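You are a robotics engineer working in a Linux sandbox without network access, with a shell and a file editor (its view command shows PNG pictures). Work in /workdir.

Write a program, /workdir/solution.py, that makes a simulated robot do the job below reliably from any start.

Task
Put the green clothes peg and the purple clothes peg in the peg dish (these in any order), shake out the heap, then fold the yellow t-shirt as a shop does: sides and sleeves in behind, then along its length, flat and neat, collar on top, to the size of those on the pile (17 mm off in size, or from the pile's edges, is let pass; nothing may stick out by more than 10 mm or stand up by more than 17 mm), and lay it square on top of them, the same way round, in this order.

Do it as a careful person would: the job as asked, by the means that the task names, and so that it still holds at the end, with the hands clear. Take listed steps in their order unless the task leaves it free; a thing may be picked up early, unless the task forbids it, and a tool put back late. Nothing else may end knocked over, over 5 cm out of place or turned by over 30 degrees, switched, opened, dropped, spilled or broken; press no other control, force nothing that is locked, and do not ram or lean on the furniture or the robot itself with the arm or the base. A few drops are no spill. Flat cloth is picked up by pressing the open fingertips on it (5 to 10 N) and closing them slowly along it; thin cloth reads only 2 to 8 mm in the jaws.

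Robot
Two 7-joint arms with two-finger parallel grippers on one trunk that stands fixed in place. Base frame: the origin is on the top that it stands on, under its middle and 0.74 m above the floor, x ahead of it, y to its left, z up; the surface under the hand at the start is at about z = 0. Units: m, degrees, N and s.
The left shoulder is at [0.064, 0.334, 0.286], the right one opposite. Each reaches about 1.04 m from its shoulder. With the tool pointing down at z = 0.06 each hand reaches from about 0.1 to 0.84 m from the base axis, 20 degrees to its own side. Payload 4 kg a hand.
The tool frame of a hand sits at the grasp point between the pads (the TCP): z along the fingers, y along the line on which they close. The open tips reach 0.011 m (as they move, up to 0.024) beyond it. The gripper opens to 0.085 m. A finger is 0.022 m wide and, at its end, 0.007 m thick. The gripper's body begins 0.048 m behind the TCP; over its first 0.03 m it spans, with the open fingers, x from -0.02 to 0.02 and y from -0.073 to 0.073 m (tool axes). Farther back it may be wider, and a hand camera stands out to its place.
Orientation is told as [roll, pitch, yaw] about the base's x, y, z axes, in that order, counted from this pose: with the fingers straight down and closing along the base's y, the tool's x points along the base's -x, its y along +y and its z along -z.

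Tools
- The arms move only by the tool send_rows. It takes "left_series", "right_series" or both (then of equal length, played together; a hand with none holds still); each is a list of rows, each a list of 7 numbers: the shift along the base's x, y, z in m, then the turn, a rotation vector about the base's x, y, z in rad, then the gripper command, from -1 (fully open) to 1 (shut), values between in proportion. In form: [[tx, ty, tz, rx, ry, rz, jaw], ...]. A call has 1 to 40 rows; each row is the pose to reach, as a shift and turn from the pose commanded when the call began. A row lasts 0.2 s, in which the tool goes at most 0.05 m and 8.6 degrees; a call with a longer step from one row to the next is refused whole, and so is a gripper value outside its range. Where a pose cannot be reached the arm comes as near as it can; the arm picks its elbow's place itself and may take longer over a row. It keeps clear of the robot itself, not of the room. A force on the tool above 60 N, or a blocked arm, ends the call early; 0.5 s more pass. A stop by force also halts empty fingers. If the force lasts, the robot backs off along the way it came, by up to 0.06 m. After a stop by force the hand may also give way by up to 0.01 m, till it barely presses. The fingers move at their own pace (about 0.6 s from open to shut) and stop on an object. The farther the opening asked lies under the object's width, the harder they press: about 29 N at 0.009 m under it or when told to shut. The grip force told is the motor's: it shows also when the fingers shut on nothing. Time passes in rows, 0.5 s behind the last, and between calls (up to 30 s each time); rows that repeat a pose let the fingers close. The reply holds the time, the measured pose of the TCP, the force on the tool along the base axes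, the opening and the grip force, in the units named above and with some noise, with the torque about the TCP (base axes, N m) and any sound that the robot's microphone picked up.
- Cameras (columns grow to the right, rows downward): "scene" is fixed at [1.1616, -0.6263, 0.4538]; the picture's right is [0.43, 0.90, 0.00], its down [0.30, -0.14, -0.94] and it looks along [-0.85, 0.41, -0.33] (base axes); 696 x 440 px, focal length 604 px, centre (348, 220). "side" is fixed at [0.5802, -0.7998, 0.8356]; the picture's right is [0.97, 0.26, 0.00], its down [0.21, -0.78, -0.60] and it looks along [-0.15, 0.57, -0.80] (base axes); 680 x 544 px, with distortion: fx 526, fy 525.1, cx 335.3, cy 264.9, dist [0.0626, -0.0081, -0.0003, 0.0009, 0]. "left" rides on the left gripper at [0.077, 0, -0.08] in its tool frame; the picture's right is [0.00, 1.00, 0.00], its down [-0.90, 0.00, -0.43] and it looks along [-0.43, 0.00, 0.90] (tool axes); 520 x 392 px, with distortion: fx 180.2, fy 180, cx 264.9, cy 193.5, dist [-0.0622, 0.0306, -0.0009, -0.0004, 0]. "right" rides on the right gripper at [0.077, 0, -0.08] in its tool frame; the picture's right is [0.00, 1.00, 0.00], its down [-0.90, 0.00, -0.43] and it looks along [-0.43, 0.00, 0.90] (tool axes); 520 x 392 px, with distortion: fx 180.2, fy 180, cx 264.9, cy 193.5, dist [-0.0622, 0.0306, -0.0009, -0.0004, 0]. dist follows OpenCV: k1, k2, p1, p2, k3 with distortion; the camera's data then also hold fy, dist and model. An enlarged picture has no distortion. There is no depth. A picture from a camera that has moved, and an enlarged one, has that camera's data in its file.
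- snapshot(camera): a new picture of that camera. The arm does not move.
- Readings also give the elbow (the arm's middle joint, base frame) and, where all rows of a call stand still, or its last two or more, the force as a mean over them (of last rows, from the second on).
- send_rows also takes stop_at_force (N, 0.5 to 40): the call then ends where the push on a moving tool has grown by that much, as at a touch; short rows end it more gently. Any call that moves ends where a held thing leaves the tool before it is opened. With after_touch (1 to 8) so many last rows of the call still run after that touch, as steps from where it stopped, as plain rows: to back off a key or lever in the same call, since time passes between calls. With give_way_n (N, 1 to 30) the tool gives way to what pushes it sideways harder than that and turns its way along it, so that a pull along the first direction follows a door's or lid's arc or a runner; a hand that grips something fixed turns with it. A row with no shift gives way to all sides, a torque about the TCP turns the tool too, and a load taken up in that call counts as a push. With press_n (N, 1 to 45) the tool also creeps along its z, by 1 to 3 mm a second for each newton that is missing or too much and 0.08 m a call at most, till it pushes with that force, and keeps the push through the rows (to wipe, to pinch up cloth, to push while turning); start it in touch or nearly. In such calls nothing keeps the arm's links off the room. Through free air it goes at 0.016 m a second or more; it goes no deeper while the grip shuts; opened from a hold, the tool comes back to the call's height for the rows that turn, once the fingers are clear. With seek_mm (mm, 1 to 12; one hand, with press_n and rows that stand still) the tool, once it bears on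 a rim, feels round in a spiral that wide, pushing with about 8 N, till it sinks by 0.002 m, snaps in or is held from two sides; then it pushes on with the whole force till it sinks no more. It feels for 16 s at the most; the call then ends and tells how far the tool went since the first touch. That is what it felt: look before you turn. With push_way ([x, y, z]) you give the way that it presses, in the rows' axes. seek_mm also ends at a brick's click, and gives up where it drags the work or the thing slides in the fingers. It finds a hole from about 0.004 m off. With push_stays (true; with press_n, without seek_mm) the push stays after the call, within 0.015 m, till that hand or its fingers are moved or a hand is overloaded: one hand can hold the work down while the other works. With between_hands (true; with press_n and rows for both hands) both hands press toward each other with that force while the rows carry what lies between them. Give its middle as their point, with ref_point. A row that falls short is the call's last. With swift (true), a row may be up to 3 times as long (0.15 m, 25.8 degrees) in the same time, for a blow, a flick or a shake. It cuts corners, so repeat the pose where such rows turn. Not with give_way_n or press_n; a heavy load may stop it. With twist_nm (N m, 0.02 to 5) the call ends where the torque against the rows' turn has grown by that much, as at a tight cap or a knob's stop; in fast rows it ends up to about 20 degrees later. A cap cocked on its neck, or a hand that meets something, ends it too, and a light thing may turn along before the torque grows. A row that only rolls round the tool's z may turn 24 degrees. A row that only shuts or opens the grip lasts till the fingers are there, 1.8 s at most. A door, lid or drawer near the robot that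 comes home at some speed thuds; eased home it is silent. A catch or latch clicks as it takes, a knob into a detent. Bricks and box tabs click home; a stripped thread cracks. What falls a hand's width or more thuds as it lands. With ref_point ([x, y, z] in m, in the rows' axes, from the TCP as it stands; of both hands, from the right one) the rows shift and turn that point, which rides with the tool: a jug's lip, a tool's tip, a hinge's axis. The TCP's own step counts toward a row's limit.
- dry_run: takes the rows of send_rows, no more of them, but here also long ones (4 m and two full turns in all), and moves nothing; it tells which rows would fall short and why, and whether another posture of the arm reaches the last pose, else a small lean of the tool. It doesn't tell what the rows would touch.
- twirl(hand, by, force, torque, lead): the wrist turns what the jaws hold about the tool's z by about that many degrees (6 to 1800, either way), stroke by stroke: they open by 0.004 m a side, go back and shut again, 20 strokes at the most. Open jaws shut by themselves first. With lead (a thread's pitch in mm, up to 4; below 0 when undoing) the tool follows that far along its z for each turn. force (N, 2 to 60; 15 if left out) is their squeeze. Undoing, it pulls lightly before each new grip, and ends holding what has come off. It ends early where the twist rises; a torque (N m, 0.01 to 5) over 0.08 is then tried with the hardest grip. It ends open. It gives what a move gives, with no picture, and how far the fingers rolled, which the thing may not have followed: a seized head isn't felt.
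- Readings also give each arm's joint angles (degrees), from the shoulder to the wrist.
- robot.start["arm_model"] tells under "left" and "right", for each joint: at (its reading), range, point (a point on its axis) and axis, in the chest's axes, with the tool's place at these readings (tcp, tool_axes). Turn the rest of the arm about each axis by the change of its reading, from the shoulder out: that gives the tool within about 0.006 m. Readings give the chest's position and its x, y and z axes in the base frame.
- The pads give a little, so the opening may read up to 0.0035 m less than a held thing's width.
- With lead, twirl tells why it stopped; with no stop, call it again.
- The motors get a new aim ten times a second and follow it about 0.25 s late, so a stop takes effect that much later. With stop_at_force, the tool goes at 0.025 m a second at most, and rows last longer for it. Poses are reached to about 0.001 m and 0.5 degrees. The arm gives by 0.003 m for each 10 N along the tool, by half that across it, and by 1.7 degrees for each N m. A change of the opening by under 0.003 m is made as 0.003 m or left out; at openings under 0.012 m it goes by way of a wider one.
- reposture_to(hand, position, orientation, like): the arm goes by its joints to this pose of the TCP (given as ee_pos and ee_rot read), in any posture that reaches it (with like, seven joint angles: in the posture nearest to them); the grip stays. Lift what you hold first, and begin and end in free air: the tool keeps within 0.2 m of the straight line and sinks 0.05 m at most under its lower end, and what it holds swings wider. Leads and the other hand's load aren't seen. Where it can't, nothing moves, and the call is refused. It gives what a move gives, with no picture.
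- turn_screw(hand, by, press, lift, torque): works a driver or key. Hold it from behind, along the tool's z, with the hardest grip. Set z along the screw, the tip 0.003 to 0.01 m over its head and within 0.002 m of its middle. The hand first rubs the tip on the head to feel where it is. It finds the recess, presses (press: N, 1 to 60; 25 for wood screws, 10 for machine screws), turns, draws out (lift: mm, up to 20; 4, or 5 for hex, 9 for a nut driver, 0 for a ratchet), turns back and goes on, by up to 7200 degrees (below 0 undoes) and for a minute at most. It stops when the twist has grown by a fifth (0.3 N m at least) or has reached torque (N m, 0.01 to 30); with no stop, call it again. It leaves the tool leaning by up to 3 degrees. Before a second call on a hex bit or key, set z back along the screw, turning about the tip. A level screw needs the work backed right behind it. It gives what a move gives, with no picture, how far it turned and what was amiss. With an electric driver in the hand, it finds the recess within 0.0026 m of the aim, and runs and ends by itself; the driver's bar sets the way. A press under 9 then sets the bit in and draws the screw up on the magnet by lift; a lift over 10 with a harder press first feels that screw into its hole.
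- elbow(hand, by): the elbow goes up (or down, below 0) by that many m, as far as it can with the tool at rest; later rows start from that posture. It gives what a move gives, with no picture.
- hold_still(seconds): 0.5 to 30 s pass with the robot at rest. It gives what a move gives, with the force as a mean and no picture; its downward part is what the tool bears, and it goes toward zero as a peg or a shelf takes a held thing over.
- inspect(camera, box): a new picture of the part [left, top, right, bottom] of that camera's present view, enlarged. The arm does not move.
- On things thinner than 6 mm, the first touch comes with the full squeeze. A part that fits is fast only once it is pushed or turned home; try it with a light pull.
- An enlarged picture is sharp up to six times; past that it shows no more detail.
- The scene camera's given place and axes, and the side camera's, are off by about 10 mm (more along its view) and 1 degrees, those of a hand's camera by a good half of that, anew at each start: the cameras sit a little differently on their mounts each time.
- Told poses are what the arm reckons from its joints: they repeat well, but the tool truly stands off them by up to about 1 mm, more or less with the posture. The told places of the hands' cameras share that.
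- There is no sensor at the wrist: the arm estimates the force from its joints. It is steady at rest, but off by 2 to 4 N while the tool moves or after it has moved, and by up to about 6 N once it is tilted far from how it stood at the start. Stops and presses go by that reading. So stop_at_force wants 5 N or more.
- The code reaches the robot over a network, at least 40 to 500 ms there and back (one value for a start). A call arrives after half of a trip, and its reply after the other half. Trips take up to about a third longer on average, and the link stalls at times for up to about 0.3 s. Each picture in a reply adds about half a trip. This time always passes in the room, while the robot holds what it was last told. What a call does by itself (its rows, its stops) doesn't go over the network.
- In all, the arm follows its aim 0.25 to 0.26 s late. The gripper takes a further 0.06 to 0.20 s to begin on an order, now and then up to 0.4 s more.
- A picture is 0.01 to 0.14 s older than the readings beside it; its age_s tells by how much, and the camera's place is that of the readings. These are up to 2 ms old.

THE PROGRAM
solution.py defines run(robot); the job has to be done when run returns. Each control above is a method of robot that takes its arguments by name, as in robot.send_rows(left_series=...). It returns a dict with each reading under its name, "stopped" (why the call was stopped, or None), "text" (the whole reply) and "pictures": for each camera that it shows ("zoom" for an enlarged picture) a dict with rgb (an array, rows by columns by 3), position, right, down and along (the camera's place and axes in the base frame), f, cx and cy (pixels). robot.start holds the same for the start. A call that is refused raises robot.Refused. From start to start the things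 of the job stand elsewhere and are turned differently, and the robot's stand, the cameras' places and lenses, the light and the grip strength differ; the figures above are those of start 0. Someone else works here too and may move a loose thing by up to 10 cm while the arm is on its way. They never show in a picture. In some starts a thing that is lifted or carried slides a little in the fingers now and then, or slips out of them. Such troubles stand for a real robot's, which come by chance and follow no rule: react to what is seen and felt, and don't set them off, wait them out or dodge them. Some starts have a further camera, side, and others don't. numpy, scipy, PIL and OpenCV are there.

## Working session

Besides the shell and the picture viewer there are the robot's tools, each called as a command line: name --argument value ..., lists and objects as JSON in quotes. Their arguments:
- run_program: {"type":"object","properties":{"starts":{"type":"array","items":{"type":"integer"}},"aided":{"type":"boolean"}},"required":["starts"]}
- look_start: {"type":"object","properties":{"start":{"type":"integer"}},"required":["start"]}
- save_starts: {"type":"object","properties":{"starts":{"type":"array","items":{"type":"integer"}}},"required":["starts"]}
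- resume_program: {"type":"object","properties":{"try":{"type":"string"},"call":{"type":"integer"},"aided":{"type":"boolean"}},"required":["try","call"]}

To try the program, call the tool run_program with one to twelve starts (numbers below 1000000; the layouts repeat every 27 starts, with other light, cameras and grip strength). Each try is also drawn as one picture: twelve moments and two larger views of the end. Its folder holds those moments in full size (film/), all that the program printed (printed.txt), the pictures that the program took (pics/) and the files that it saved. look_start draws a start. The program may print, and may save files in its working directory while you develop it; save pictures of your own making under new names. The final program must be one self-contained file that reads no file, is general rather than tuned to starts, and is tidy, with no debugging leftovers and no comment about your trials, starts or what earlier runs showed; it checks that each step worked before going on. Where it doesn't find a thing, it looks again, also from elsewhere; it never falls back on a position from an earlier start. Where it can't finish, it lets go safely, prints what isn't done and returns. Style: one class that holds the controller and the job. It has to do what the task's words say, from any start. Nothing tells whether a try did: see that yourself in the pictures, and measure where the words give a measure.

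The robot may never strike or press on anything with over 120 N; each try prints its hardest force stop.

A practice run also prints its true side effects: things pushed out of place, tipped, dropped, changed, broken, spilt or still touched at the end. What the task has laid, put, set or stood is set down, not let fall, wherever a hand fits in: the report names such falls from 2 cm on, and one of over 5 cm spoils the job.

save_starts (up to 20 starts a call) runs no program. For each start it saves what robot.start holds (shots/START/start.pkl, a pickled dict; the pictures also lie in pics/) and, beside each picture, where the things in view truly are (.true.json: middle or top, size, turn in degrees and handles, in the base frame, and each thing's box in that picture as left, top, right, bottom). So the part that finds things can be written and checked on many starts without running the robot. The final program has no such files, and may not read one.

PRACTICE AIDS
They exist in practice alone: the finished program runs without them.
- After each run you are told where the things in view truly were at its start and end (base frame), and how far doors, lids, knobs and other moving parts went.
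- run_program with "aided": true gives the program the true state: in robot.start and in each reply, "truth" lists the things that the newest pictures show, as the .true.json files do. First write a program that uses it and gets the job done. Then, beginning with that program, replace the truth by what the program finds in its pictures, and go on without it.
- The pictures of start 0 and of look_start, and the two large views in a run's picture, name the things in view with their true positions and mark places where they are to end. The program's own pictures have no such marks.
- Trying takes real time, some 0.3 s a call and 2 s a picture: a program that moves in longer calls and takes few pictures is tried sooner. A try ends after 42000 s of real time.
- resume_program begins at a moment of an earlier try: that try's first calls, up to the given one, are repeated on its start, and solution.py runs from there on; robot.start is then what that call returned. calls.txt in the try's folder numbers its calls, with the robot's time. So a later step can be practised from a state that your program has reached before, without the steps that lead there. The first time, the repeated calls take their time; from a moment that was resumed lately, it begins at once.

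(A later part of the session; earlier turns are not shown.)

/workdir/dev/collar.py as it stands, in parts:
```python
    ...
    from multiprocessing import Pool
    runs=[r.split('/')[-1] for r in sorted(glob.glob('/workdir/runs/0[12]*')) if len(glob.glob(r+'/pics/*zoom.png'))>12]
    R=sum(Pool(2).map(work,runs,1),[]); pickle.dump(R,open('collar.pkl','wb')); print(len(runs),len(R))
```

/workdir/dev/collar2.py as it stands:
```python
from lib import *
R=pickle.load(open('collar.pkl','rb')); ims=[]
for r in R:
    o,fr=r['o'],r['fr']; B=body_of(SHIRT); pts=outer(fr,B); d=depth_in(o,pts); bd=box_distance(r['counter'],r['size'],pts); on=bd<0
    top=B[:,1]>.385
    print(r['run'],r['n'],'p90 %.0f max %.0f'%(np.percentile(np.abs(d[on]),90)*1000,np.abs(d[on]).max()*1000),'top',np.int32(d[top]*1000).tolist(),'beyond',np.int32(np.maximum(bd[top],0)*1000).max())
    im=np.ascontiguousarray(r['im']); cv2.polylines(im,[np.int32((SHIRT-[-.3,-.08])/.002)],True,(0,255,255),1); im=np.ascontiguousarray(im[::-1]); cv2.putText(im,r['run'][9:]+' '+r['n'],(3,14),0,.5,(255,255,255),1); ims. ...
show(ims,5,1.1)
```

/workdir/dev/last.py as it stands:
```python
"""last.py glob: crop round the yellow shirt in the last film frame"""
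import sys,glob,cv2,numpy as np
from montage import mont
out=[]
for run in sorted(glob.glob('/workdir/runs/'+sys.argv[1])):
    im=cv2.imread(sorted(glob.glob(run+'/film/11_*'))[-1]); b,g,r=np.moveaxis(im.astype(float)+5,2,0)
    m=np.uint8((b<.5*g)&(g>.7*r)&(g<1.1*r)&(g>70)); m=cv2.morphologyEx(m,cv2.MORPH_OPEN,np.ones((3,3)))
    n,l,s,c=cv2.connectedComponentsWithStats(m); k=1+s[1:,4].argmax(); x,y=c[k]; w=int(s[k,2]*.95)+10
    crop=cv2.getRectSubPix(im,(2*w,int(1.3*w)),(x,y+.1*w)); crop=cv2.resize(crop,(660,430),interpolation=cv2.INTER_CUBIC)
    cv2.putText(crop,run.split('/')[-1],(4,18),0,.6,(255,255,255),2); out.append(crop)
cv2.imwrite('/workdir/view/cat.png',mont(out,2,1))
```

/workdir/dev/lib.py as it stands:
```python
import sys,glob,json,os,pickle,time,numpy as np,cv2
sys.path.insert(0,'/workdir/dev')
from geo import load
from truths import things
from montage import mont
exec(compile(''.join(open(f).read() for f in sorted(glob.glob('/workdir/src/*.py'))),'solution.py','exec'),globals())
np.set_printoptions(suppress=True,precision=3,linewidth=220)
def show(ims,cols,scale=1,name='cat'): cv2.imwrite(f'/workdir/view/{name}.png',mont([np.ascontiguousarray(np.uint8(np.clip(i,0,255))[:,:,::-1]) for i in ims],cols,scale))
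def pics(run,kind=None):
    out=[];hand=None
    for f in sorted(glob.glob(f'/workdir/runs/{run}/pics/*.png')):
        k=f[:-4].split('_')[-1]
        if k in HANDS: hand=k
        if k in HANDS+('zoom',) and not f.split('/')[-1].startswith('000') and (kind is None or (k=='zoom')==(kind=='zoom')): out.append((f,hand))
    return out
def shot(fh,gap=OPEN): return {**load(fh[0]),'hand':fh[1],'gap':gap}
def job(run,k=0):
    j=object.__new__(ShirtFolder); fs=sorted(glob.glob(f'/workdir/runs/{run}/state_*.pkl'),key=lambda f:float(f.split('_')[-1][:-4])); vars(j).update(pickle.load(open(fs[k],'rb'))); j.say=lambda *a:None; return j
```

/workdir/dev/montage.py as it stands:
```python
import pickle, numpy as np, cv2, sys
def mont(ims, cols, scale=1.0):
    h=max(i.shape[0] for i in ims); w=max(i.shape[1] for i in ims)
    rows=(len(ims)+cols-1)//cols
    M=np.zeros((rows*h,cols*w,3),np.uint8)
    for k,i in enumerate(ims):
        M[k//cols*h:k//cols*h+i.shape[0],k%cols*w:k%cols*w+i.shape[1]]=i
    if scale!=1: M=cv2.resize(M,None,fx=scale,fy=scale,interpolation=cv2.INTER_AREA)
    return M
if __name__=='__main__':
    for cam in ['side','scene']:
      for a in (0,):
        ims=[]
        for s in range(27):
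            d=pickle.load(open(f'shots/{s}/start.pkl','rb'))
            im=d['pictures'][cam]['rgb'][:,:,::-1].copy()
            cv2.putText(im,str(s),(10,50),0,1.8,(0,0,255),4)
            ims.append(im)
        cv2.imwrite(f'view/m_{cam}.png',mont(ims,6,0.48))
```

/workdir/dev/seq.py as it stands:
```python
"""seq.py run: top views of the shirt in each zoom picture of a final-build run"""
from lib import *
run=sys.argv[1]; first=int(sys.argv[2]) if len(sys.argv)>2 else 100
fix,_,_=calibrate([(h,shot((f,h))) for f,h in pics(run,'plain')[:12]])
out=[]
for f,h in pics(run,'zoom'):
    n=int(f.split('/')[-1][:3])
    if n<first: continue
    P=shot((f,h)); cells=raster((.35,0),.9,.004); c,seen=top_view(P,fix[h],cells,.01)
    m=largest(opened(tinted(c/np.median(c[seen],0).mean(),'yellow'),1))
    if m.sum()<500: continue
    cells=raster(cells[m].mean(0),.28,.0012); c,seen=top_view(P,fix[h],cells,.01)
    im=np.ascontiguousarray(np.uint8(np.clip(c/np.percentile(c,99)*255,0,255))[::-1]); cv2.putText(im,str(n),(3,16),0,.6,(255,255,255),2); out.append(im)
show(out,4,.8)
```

run_program --starts '[948107,120754,711350,42661,440997,996973]' --aided false

```text
start 948107: the program ran to its end; ended at 481 s after 258 calls; force stops 0; side effects: none; picture: runs/030_start948107/film.png
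truly, at the start (base frame, m): green clothes peg middle [0.277, -0.633, 0.021], turned -41.0 degrees; peg dish top [0.391, -0.733, 0.016], turned 139.0 degrees; purple clothes peg middle [0.314, -0.666, 0.021], turned -41.0 degrees; yellow t-shirt middle [0.688, -0.234, 0.032], its own corners (two of the hem, then the upper outer ends) [[0.624, -0.282, 0.001], [0.681, -0.235, 0.001], [0.784, -0.29, 0.001], [0.6, -0.2, 0.001]], the middle of its top edge [0.771, -0.207, 0.005], 21% lying open; peg dish middle [0.391, -0.733, 0.027], turned -41.0 degrees; laundry board middle [0.434, -0.598, 0.006], turned -41.0 degrees; folded blue t-shirt middle [0.47, -0.56, 0.043], turned -41.0 degrees; folded red t-shirt middle [0.473, -0.55, 0.022], turned -42.0 degrees
truly, at the end (base frame, m): green clothes peg middle [0.399, -0.721, 0.025], turned 48.0 degrees; peg dish top [0.39, -0.734, 0.016], turned 139.0 degrees; purple clothes peg middle [0.378, -0.745, 0.025], turned 49.0 degrees; yellow t-shirt middle [0.459, -0.571, 0.065], its own corners (two of the hem, then the upper outer ends) [[0.49, -0.491, 0.055], [0.536, -0.528, 0.069], [0.471, -0.517, 0.07], [0.508, -0.545, 0.063]], the middle of its top edge [0.556, -0.492, 0.055], 28% lying open; folded blue t-shirt middle [0.47, -0.561, 0.043], turned -41.0 degrees; folded red t-shirt middle [0.473, -0.55, 0.022], turned -42.0 degrees
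The shirt lies on the pile, its edges within 8 mm of the others and flat to 6 mm.

start 120754: the program ran to its end; ended at 487 s after 268 calls; force stops 0; side effects: none; picture: runs/030_start120754/film.png
truly, at the start (base frame, m): green clothes peg middle [0.476, -0.322, 0.018], turned 125.0 degrees; peg dish top [0.642, -0.307, 0.016], turned -179.0 degrees; purple clothes peg middle [0.54, -0.31, 0.021], turned 1.0 degrees; yellow t-shirt middle [0.54, 0.216, 0.032], its own corners (two of the hem, then the upper outer ends) [[0.563, 0.139, 0.001], [0.539, 0.208, 0.001], [0.625, 0.286, 0.001], [0.478, 0.144, 0.001]], the middle of its top edge [0.544, 0.303, 0.005], 21% lying open; folded blue t-shirt middle [0.583, -0.127, 0.043], turned 2.0 degrees; peg dish middle [0.642, -0.307, 0.027], turned 1.0 degrees; laundry board middle [0.582, -0.179, 0.006], turned 1.0 degrees; folded red t-shirt middle [0.58, -0.118, 0.022], turned 1.0 degrees
truly, at the end (base frame, m): green clothes peg middle [0.643, -0.328, 0.022], turned 5.0 degrees; peg dish top [0.642, -0.308, 0.016], turned -178.0 degrees; purple clothes peg middle [0.64, -0.294, 0.025], turned -88.0 degrees; yellow t-shirt middle [0.579, -0.143, 0.066], its own corners (two of the hem, then the upper outer ends) [[0.558, -0.072, 0.055], [0.629, -0.051, 0.058], [0.559, -0.074, 0.065], [0.591, -0.104, 0.058]], the middle of its top edge [0.576, -0.02, 0.055], 29% lying open; folded blue t-shirt middle [0.583, -0.127, 0.043], turned 2.0 degrees; laundry board middle [0.582, -0.179, 0.006], turned 1.0 degrees; peg dish middle [0.642, -0.308, 0.027], turned 2.0 degrees; folded red t-shirt middle [0.58, -0.118, 0.022], turned 1.0 degrees
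The shirt lies on the pile, its edges within 7 mm of the others and flat to 8 mm.

start 711350: the program ran to its end; ended at 711 s after 352 calls; force stops 0; side effects: none; picture: runs/030_start711350/film.png
truly, at the start (base frame, m): green clothes peg middle [0.604, 0.275, 0.021], turned 37.0 degrees; peg dish top [0.727, 0.353, 0.016], turned 42.0 degrees; purple clothes peg middle [0.644, 0.305, 0.021], turned 37.0 degrees; yellow t-shirt middle [0.251, 0.692, 0.032], its own corners (two of the hem, then the upper outer ends) [[0.32, 0.653, 0.001], [0.255, 0.686, 0.001], [0.263, 0.802, 0.001], [0.256, 0.598, 0.001]], the middle of its top edge [0.193, 0.757, 0.005], 21% lying open; folded blue t-shirt middle [0.573, 0.479, 0.043], turned 37.0 degrees; folded red t-shirt middle [0.573, 0.488, 0.022], turned 36.0 degrees; laundry board middle [0.602, 0.436, 0.006], turned 37.0 degrees
truly, at the end (base frame, m): green clothes peg middle [0.737, 0.342, 0.025], turned -46.0 degrees; peg dish top [0.727, 0.355, 0.016], turned 42.0 degrees; purple clothes peg middle [0.719, 0.364, 0.025], turned 132.0 degrees; yellow t-shirt middle [0.588, 0.473, 0.067], its own corners (two of the hem, then the upper outer ends) [[0.524, 0.503, 0.056], [0.575, 0.572, 0.055], [0.535, 0.503, 0.062], [0.518, 0.421, 0.063]], the middle of its top edge [0.503, 0.565, 0.055], 28% lying open; folded blue t-shirt middle [0.575, 0.481, 0.043], turned 37.0 degrees; folded red t-shirt middle [0.575, 0.49, 0.022], turned 36.0 degrees; laundry board middle [0.604, 0.438, 0.006], turned 36.0 degrees
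The shirt lies on the pile, its edges within 7 mm of the others and flat to 6 mm.

start 42661: the program ran to its end; ended at 543 s after 257 calls; force stops 0; side effects: none; picture: runs/030_start42661/film.png
truly, at the start (base frame, m): green clothes peg middle [0.4, -0.325, 0.021], turned 0.0 degrees; peg dish top [0.552, -0.325, 0.016], turned -180.0 degrees; purple clothes peg middle [0.45, -0.325, 0.021], turned 0.0 degrees; yellow t-shirt middle [0.504, 0.26, 0.032], its own corners (two of the hem, then the upper outer ends) [[0.48, 0.184, 0.001], [0.499, 0.255, 0.001], [0.614, 0.271, 0.001], [0.413, 0.236, 0.001]], the middle of its top edge [0.556, 0.33, 0.005], 21% lying open; peg dish middle [0.552, -0.325, 0.027], turned 0.0 degrees; folded blue t-shirt middle [0.497, -0.144, 0.043], turned 1.0 degrees; laundry board middle [0.495, -0.195, 0.006], turned 0.0 degrees; folded red t-shirt middle [0.495, -0.136, 0.022], turned -1.0 degrees
truly, at the end (base frame, m): green clothes peg middle [0.55, -0.339, 0.025], turned -89.0 degrees; peg dish top [0.551, -0.322, 0.016], turned 180.0 degrees; purple clothes peg middle [0.553, -0.306, 0.025], turned 89.0 degrees; yellow t-shirt middle [0.493, -0.158, 0.065], its own corners (two of the hem, then the upper outer ends) [[0.452, -0.063, 0.063], [0.52, -0.056, 0.056], [0.45, -0.123, 0.067], [0.534, -0.14, 0.063]], the middle of its top edge [0.487, -0.038, 0.055], 27% lying open; folded blue t-shirt middle [0.497, -0.144, 0.043], turned 1.0 degrees; peg dish middle [0.551, -0.322, 0.027], turned 0.0 degrees; laundry board middle [0.495, -0.195, 0.006], turned 0.0 degrees; folded red t-shirt middle [0.495, -0.136, 0.022], turned -1.0 degrees
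The shirt lies on the pile, its edges within 4 mm of the others and flat to 8 mm.

start 440997: the program ran to its end; ended at 551 s after 257 calls; force stops 0; side effects: none; picture: runs/030_start440997/film.png
truly, at the start (base frame, m): green clothes peg middle [0.343, -0.319, 0.021], turned 1.0 degrees; peg dish top [0.473, -0.343, 0.016], turned 172.0 degrees; purple clothes peg middle [0.393, -0.318, 0.021], turned 1.0 degrees; yellow t-shirt middle [0.431, 0.216, 0.032], its own corners (two of the hem, then the upper outer ends) [[0.435, 0.137, 0.001], [0.427, 0.209, 0.001], [0.53, 0.265, 0.001], [0.353, 0.161, 0.001]], the middle of its top edge [0.454, 0.3, 0.005], 21% lying open; peg dish middle [0.473, -0.343, 0.027], turned -8.0 degrees; folded blue t-shirt middle [0.437, -0.136, 0.043], turned 2.0 degrees; laundry board middle [0.436, -0.188, 0.006], turned 1.0 degrees; folded red t-shirt middle [0.435, -0.128, 0.022], turned 0.0 degrees
truly, at the end (base frame, m): green clothes peg middle [0.476, -0.326, 0.025], turned 76.0 degrees; peg dish top [0.472, -0.343, 0.016], turned 173.0 degrees; purple clothes peg middle [0.472, -0.357, 0.025], turned 82.0 degrees; yellow t-shirt middle [0.433, -0.153, 0.066], its own corners (two of the hem, then the upper outer ends) [[0.402, -0.058, 0.057], [0.458, -0.069, 0.062], [0.414, -0.133, 0.065], [0.474, -0.133, 0.07]], the middle of its top edge [0.43, -0.031, 0.055], 27% lying open; peg dish middle [0.472, -0.343, 0.027], turned -7.0 degrees; folded blue t-shirt middle [0.437, -0.136, 0.043], turned 2.0 degrees; laundry board middle [0.436, -0.188, 0.006], turned 1.0 degrees; folded red t-shirt middle [0.435, -0.128, 0.022], turned 0.0 degrees
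The shirt lies on the pile, its edges within 6 mm of the others and flat to 6 mm.

start 996973: the program ran to its end; ended at 918 s after 442 calls; force stops 0; side effects: none; picture: runs/030_start996973/film.png
truly, at the start (base frame, m): green clothes peg middle [0.386, -0.323, 0.021], turned -5.0 degrees; peg dish top [0.537, -0.338, 0.016], turned 175.0 degrees; purple clothes peg middle [0.435, -0.328, 0.021], turned -5.0 degrees; yellow t-shirt middle [0.438, 0.216, 0.032], its own corners (two of the hem, then the upper outer ends) [[0.44, 0.137, 0.001], [0.434, 0.209, 0.001], [0.538, 0.262, 0.001], [0.359, 0.164, 0.001]], the middle of its top edge [0.464, 0.299, 0.005], 21% lying open; peg dish middle [0.537, -0.338, 0.027], turned -5.0 degrees; folded blue t-shirt middle [0.5, -0.152, 0.043], turned -5.0 degrees; laundry board middle [0.492, -0.203, 0.006], turned -5.0 degrees; folded red t-shirt middle [0.503, -0.145, 0.022], turned -6.0 degrees
truly, at the end (base frame, m): green clothes peg middle [0.536, -0.321, 0.025], turned -98.0 degrees; peg dish top [0.537, -0.337, 0.016], turned 174.0 degrees; purple clothes peg middle [0.532, -0.35, 0.025], turned -96.0 degrees; yellow t-shirt middle [0.493, -0.167, 0.065], its own corners (two of the hem, then the upper outer ends) [[0.477, -0.068, 0.064], [0.543, -0.074, 0.063], [0.459, -0.118, 0.067], [0.492, -0.172, 0.062]], the middle of its top edge [0.494, -0.053, 0.056], 27% lying open; folded blue t-shirt middle [0.5, -0.152, 0.043], turned -5.0 degrees; peg dish middle [0.537, -0.337, 0.027], turned -6.0 degrees; laundry board middle [0.493, -0.203, 0.006], turned -5.0 degrees; folded red t-shirt middle [0.503, -0.145, 0.022], turned -6.0 degrees
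Beginning the shirt again: the folded shirt is not neat and of the size of the others.
The shirt lies on the pile, its edges within 5 mm of the others and flat to 6 mm.
```

```bash
cd /workdir/dev; python3 ends2.py 030_start948107:0.47,-0.561,-41 030_start120754:0.583,-0.127,2 030_start711350:0.575,0.481,37 030_start42661:0.497,-0.144,1 030_start440997:0.437,-0.136,2 030_start996973:0.5,-0.152,-5; cp ../view/cat.png ../view/tops.png; python3 juts.py '030_*'; python3 last.py '030_*'; cp ../view/cat.png ../view/ends.png; python3 seq.py 030_start996973 100;  cp ../view/cat.png ../view/a.png; python3 seq.py 030_start711350 100
```

```text
030_start120754 cal 2150 edges(l,b,r,t) [ 7.  5.  6. -3.] size [202. 231.] thick med 23 max 34
030_start948107 cal 2064 edges(l,b,r,t) [ 4.  4.  6. -2.] size [199. 231.] thick med 23 max 31
030_start711350 cal 1481 edges(l,b,r,t) [ 0.  2. 10.  2.] size [199. 233.] thick med 24 max 31
030_start42661 cal 1351 edges(l,b,r,t) [ 5.  1. -4.  2.] size [190. 232.] thick med 20 max 29
030_start440997 cal 1794 edges(l,b,r,t) [ 6.  1. -3. -3.] size [192. 227.] thick med 24 max 31
030_start996973 cal 1530 edges(l,b,r,t) [ 5.  3. -4. -4.] size [190. 228.] thick med 21 max 29
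030_start120754 [190. 233.] juts [6. 4.] [[86, 88, 88, 91, 92, 94, 95, 96, 98, 99, 98, 91], [87, 88, 88, 89, 91, 94, 96, 98, 97, 97, 99, 99]]
030_start42661 [183. 228.] juts [3. 2.] [[86, 88, 88, 90, 90, 92, 94, 93, 93, 92, 91, 87], [87, 88, 88, 88, 91, 91, 93, 93, 93, 92, 91, 90]]
030_start440997 [184. 222.] juts [2. 2.] [[87, 89, 91, 90, 91, 93, 94, 94, 93, 93, 92, 87], [91, 89, 89, 89, 92, 92, 94, 94, 93, 93, 92, 89]]
030_start711350 [187. 230.] juts [8. 1.] [[90, 89, 91, 91, 99, 100, 95, 95, 94, 92, 92, 83], [94, 94, 92, 91, 91, 93, 94, 95, 95, 95, 94, 93]]
030_start948107 [186. 233.] juts [8. 1.] [[91, 93, 92, 91, 91, 91, 96, 99, 100, 99, 92, 74], [90, 92, 91, 93, 94, 95, 94, 94, 94, 94, 95, 95]]
030_start996973 [182. 225.] juts [3. 2.] [[84, 86, 86, 86, 88, 91, 93, 93, 92, 91, 90, 91], [85, 85, 85, 86, 88, 90, 90, 91, 92, 92, 92, 90]]
```

View /workdir/view/tops.png

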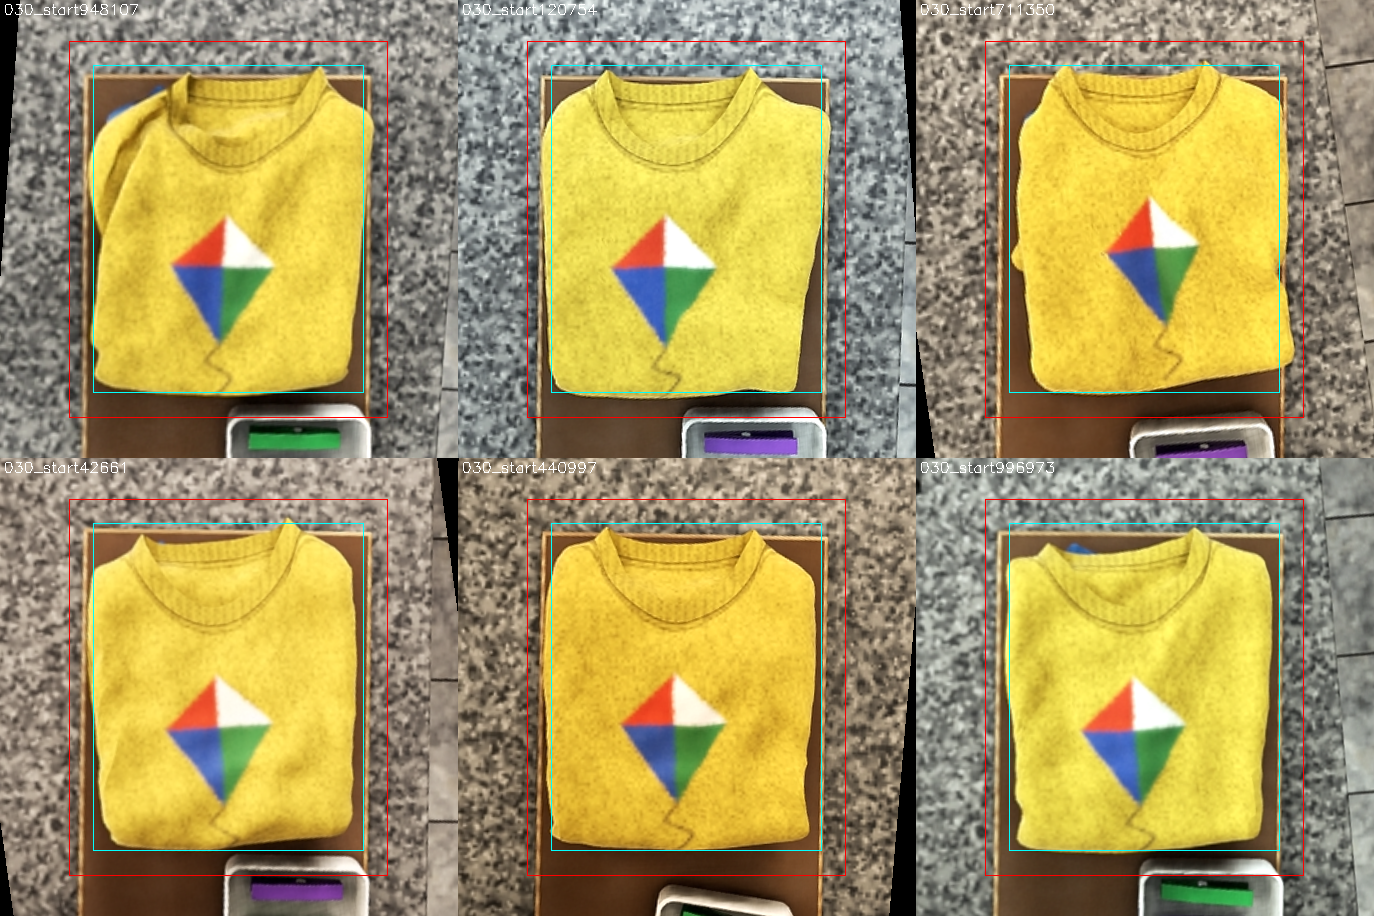

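View /workdir/view/ends.png

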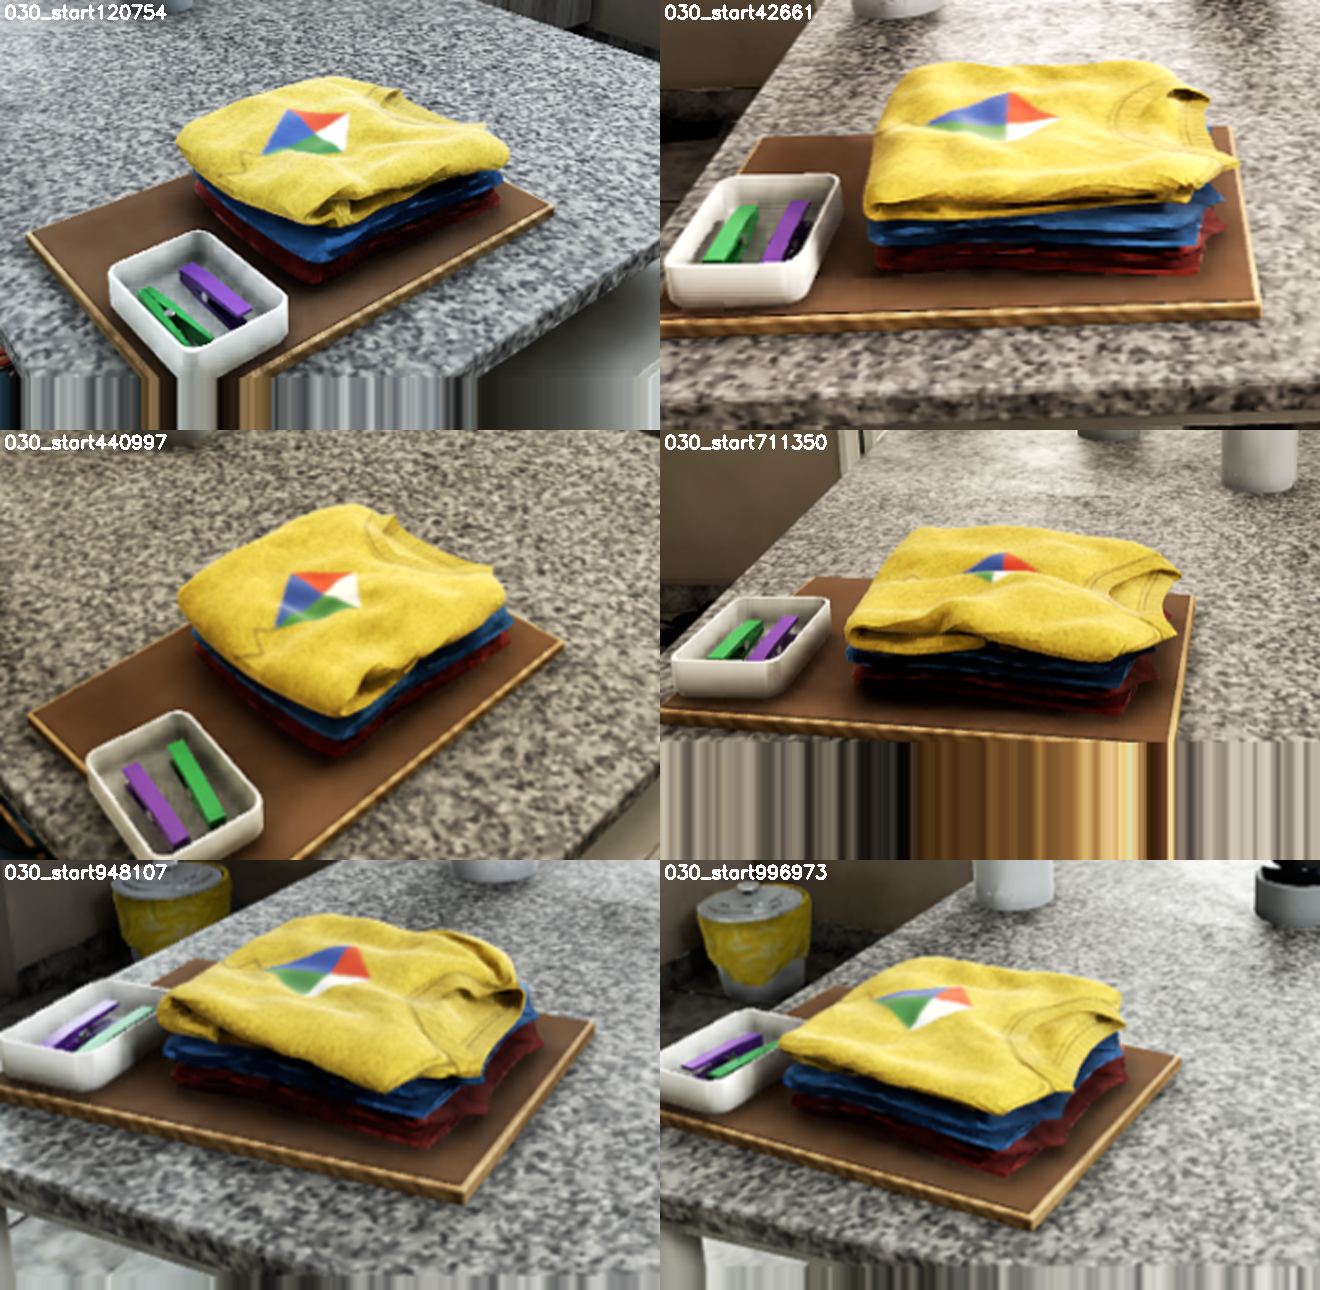

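View /workdir/view/a.png

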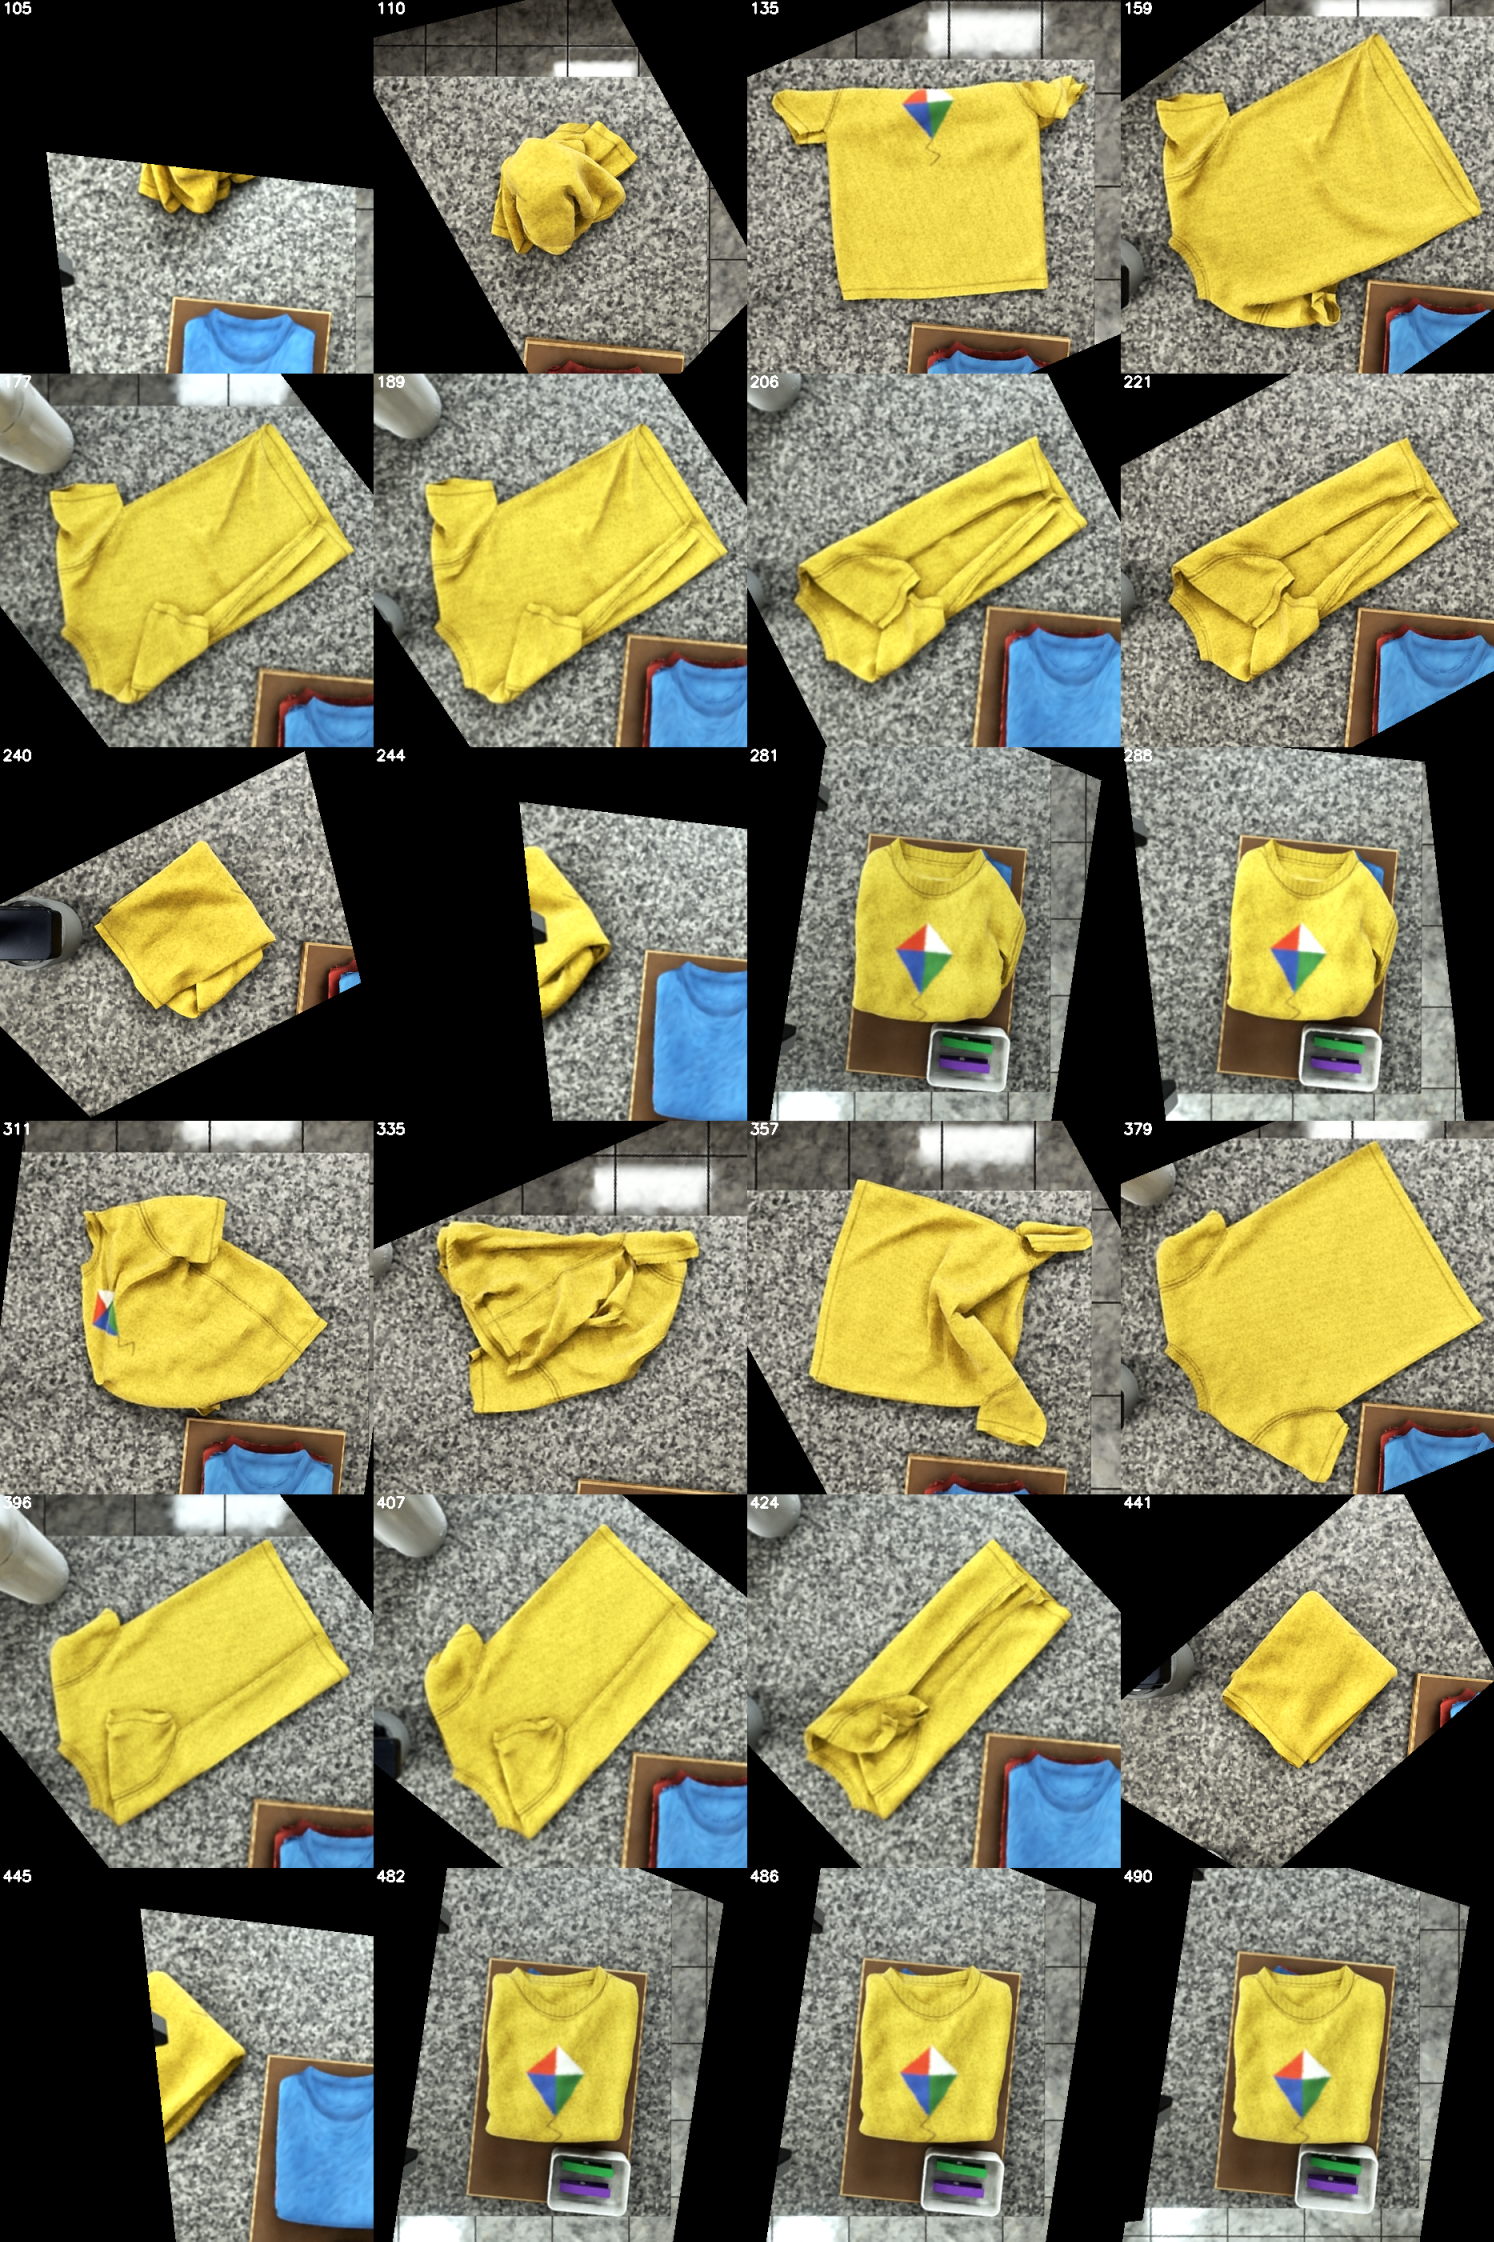

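```bash
cd /workdir/dev; cp collar.pkl collar028.pkl; sed -i "s#'/workdir/runs/0\[12\]\*'#'/workdir/runs/030*'#" collar.py; python3 collar.py; python3 collar2.py | cut -c1-250; cp ../view/cat.png ../view/a.png; python3 seq.py 030_start948107 100
```

```text
6 7
030_start120754 166 p90 5 max 17 top [-17, -16, -15, -14, -10, -11, -10, -10, -9, -8, -7, -6, -3, -1, -1, -3, -1, 0, 0, 0, 0, 0, 1, 0, -3, -1, -1, 0, 0, 0, 0, -1, -1, 0, 0] beyond 0
030_start42661 162 p90 4 max 8 top [-1, 0, -4, -6, -6, -6, -7, -7, -7, -8, -7, -6, -3, 1, -3, -2, 0, 0, -1, -2, -1, 0, 2, 1, -1, -1, 0, 0, 1, 2, 0, 0, 0, 1, 0] beyond 0
030_start440997 164 p90 6 max 9 top [-41, -34, -27, -20, -14, -9, -6, -6, -6, -7, -7, -3, -2, -2, -2, -2, -1, 0, 0, 0, 0, 1, 0, -3, -3, -3, 0, -3, -2, 0, 0, 0, 0, 3, 3] beyond 47
030_start711350 220 p90 7 max 13 top [-10, -7, -7, -9, -9, -6, -7, -9, -9, -10, -13, -9, -6, -5, -11, -16, -22, -27, -34, -38, -35, -36, -38, -38, -38, -39, -39, -41, -41, -41, -40, -40, -38, -34, -30] beyond 56
030_start948107 162 p90 6 max 10 top [-5, -6, -9, -9, -10, -7, -6, -6, -9, -9, -8, -9, -9, -3, 1, 2, 3, 4, 2, 2, 3, 3, -1, -5, -5, -5, -5, -4, -3, -2, -2, -3, -3, -1, 0] beyond 0
030_start996973 159 p90 11 max 20 top [-2, -3, -5, -6, -6, -7, -7, -8, -9, -9, -10, -11, -7, 0, 3, 2, 0, 1, 0, -1, -1, 1, 2, 1, -2, -2, -1, -1, -2, -3, -5, -9, -12, -14, -17] beyond 0
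030_start996973 379 p90 5 max 8 top [1, 0, -2, -4, -4, -5, -5, -5, -6, -6, -7, -7, -3, -1, -3, -2, -4, -3, -5, -6, -6, -4, -2, -1, -4, -3, -2, 0, 0, 0, 0, -1, -1, 0, 0] beyond 0
```

View /workdir/view/a.png

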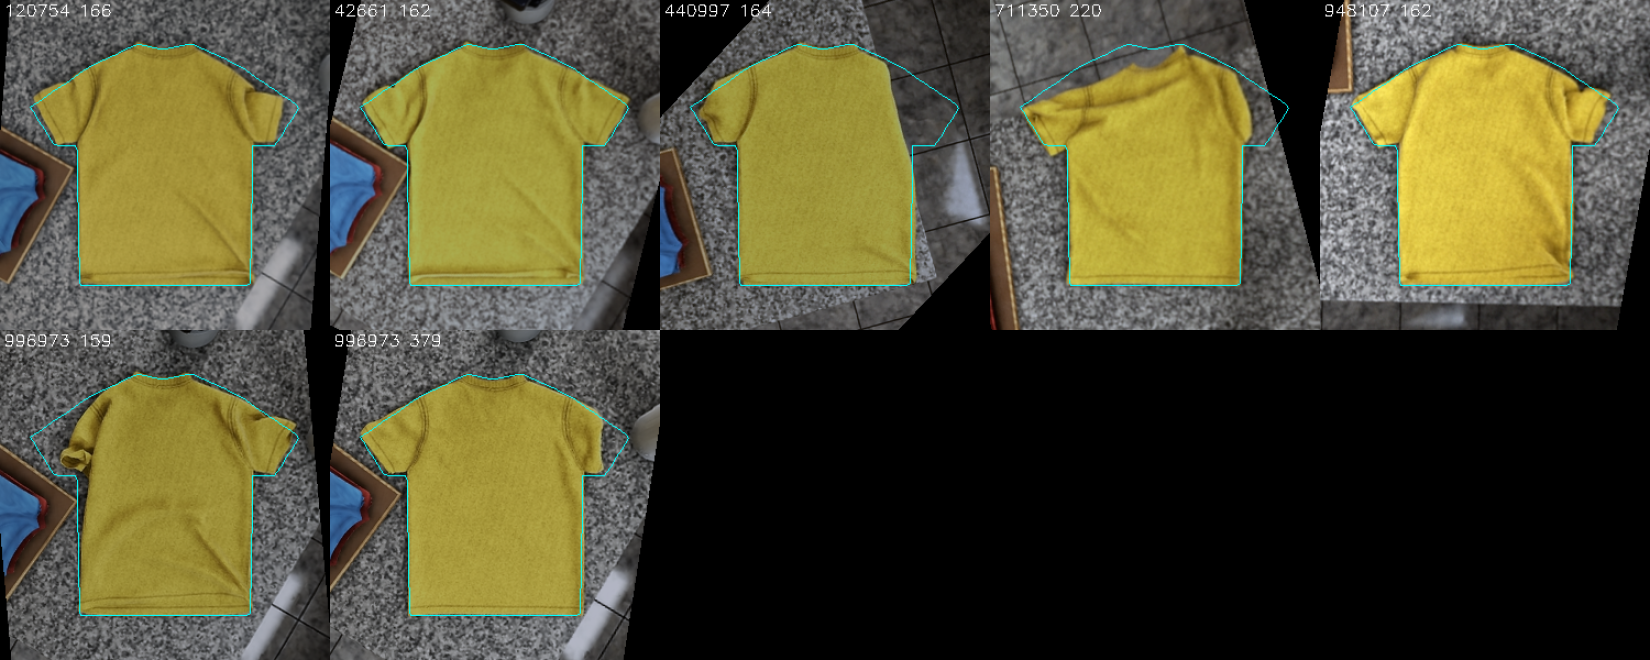

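View /workdir/view/cat.png

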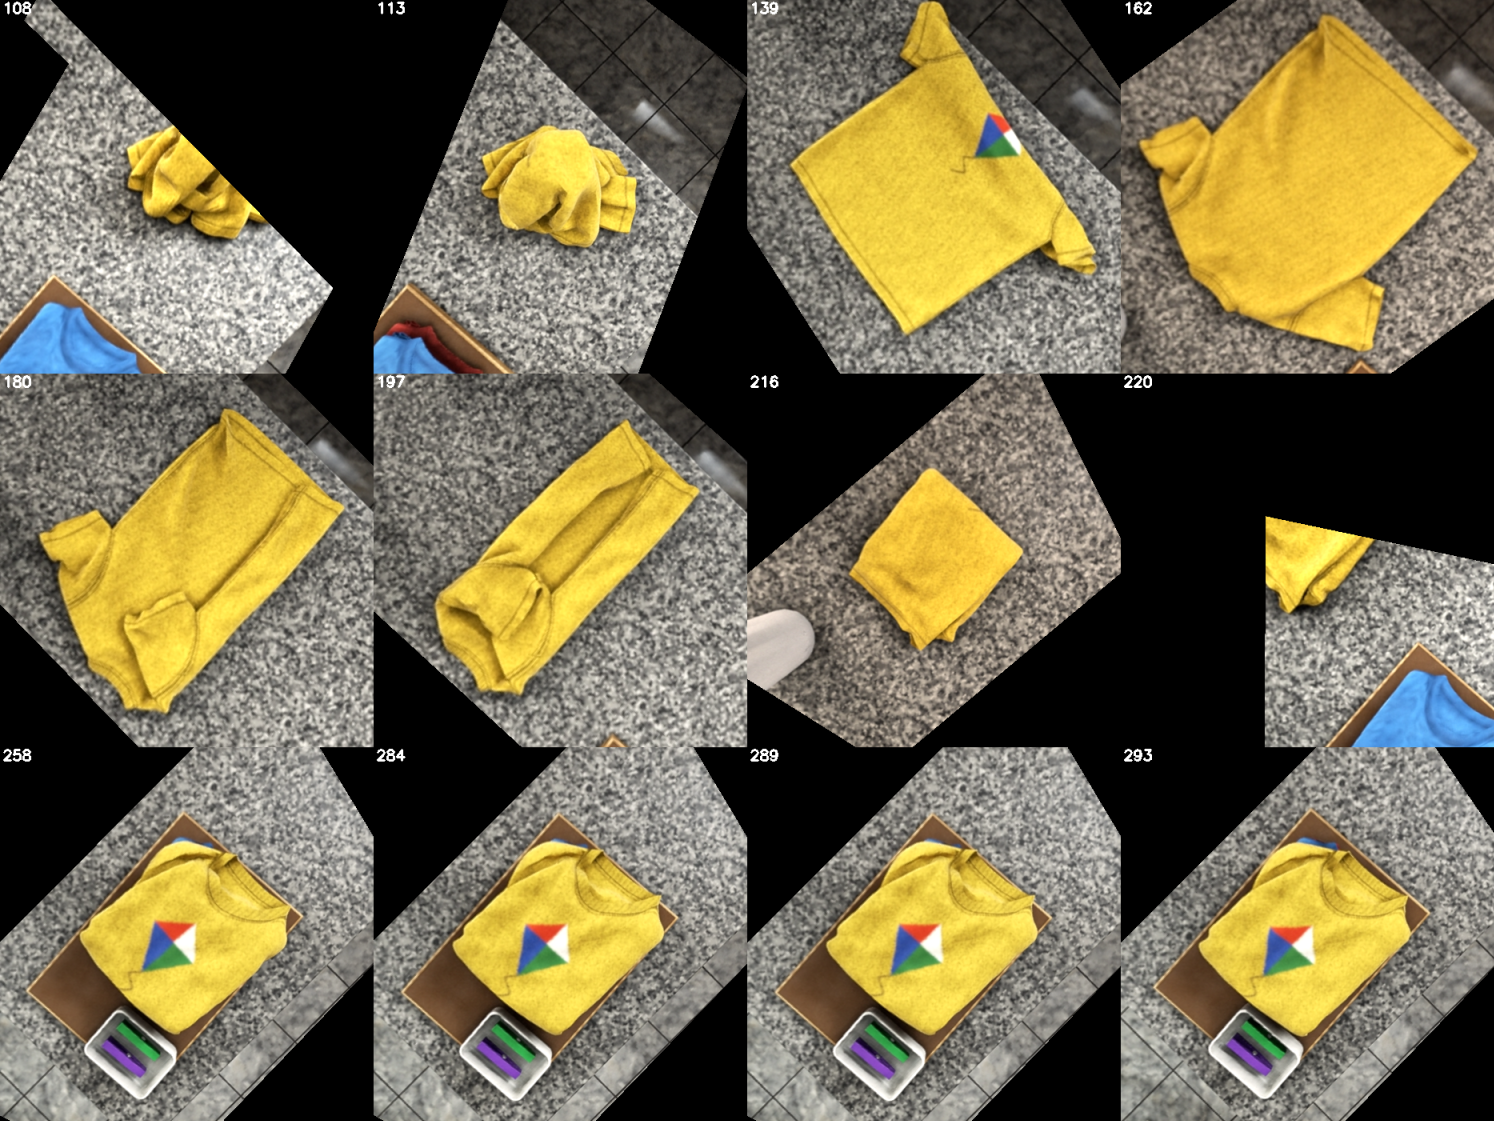

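```bash
cd /workdir/dev; python3 seq.py 030_start711350 100; python3 -c "
import cv2; i=cv2.imread('/workdir/view/cat.png'); cv2.imwrite('/workdir/view/cat.png',cv2.resize(i,None,fx=.75,fy=.75,interpolation=cv2.INTER_AREA))"; cmp ../solution.py final_030.py && echo same; for r in ../runs/030_*; do echo $r; awk '{print $4}' $r/calls.txt | sort | uniq -c | tr '\n' ' '; echo; done
```

```text
same
../runs/030_start120754
     42 hold_still      25 inspect      20 reposture_to     128 send_rows      53 snapshot 
../runs/030_start42661
     39 hold_still      22 inspect      20 reposture_to     126 send_rows      50 snapshot 
../runs/030_start440997
     39 hold_still      22 inspect      20 reposture_to     126 send_rows      50 snapshot 
../runs/030_start711350
     47 hold_still      27 inspect      32 reposture_to     185 send_rows      60 snapshot 
../runs/030_start948107
     37 hold_still      20 inspect      20 reposture_to     133 send_rows      48 snapshot 
../runs/030_start996973
     58 hold_still      31 inspect      40 reposture_to     236 send_rows      77 snapshot 
```

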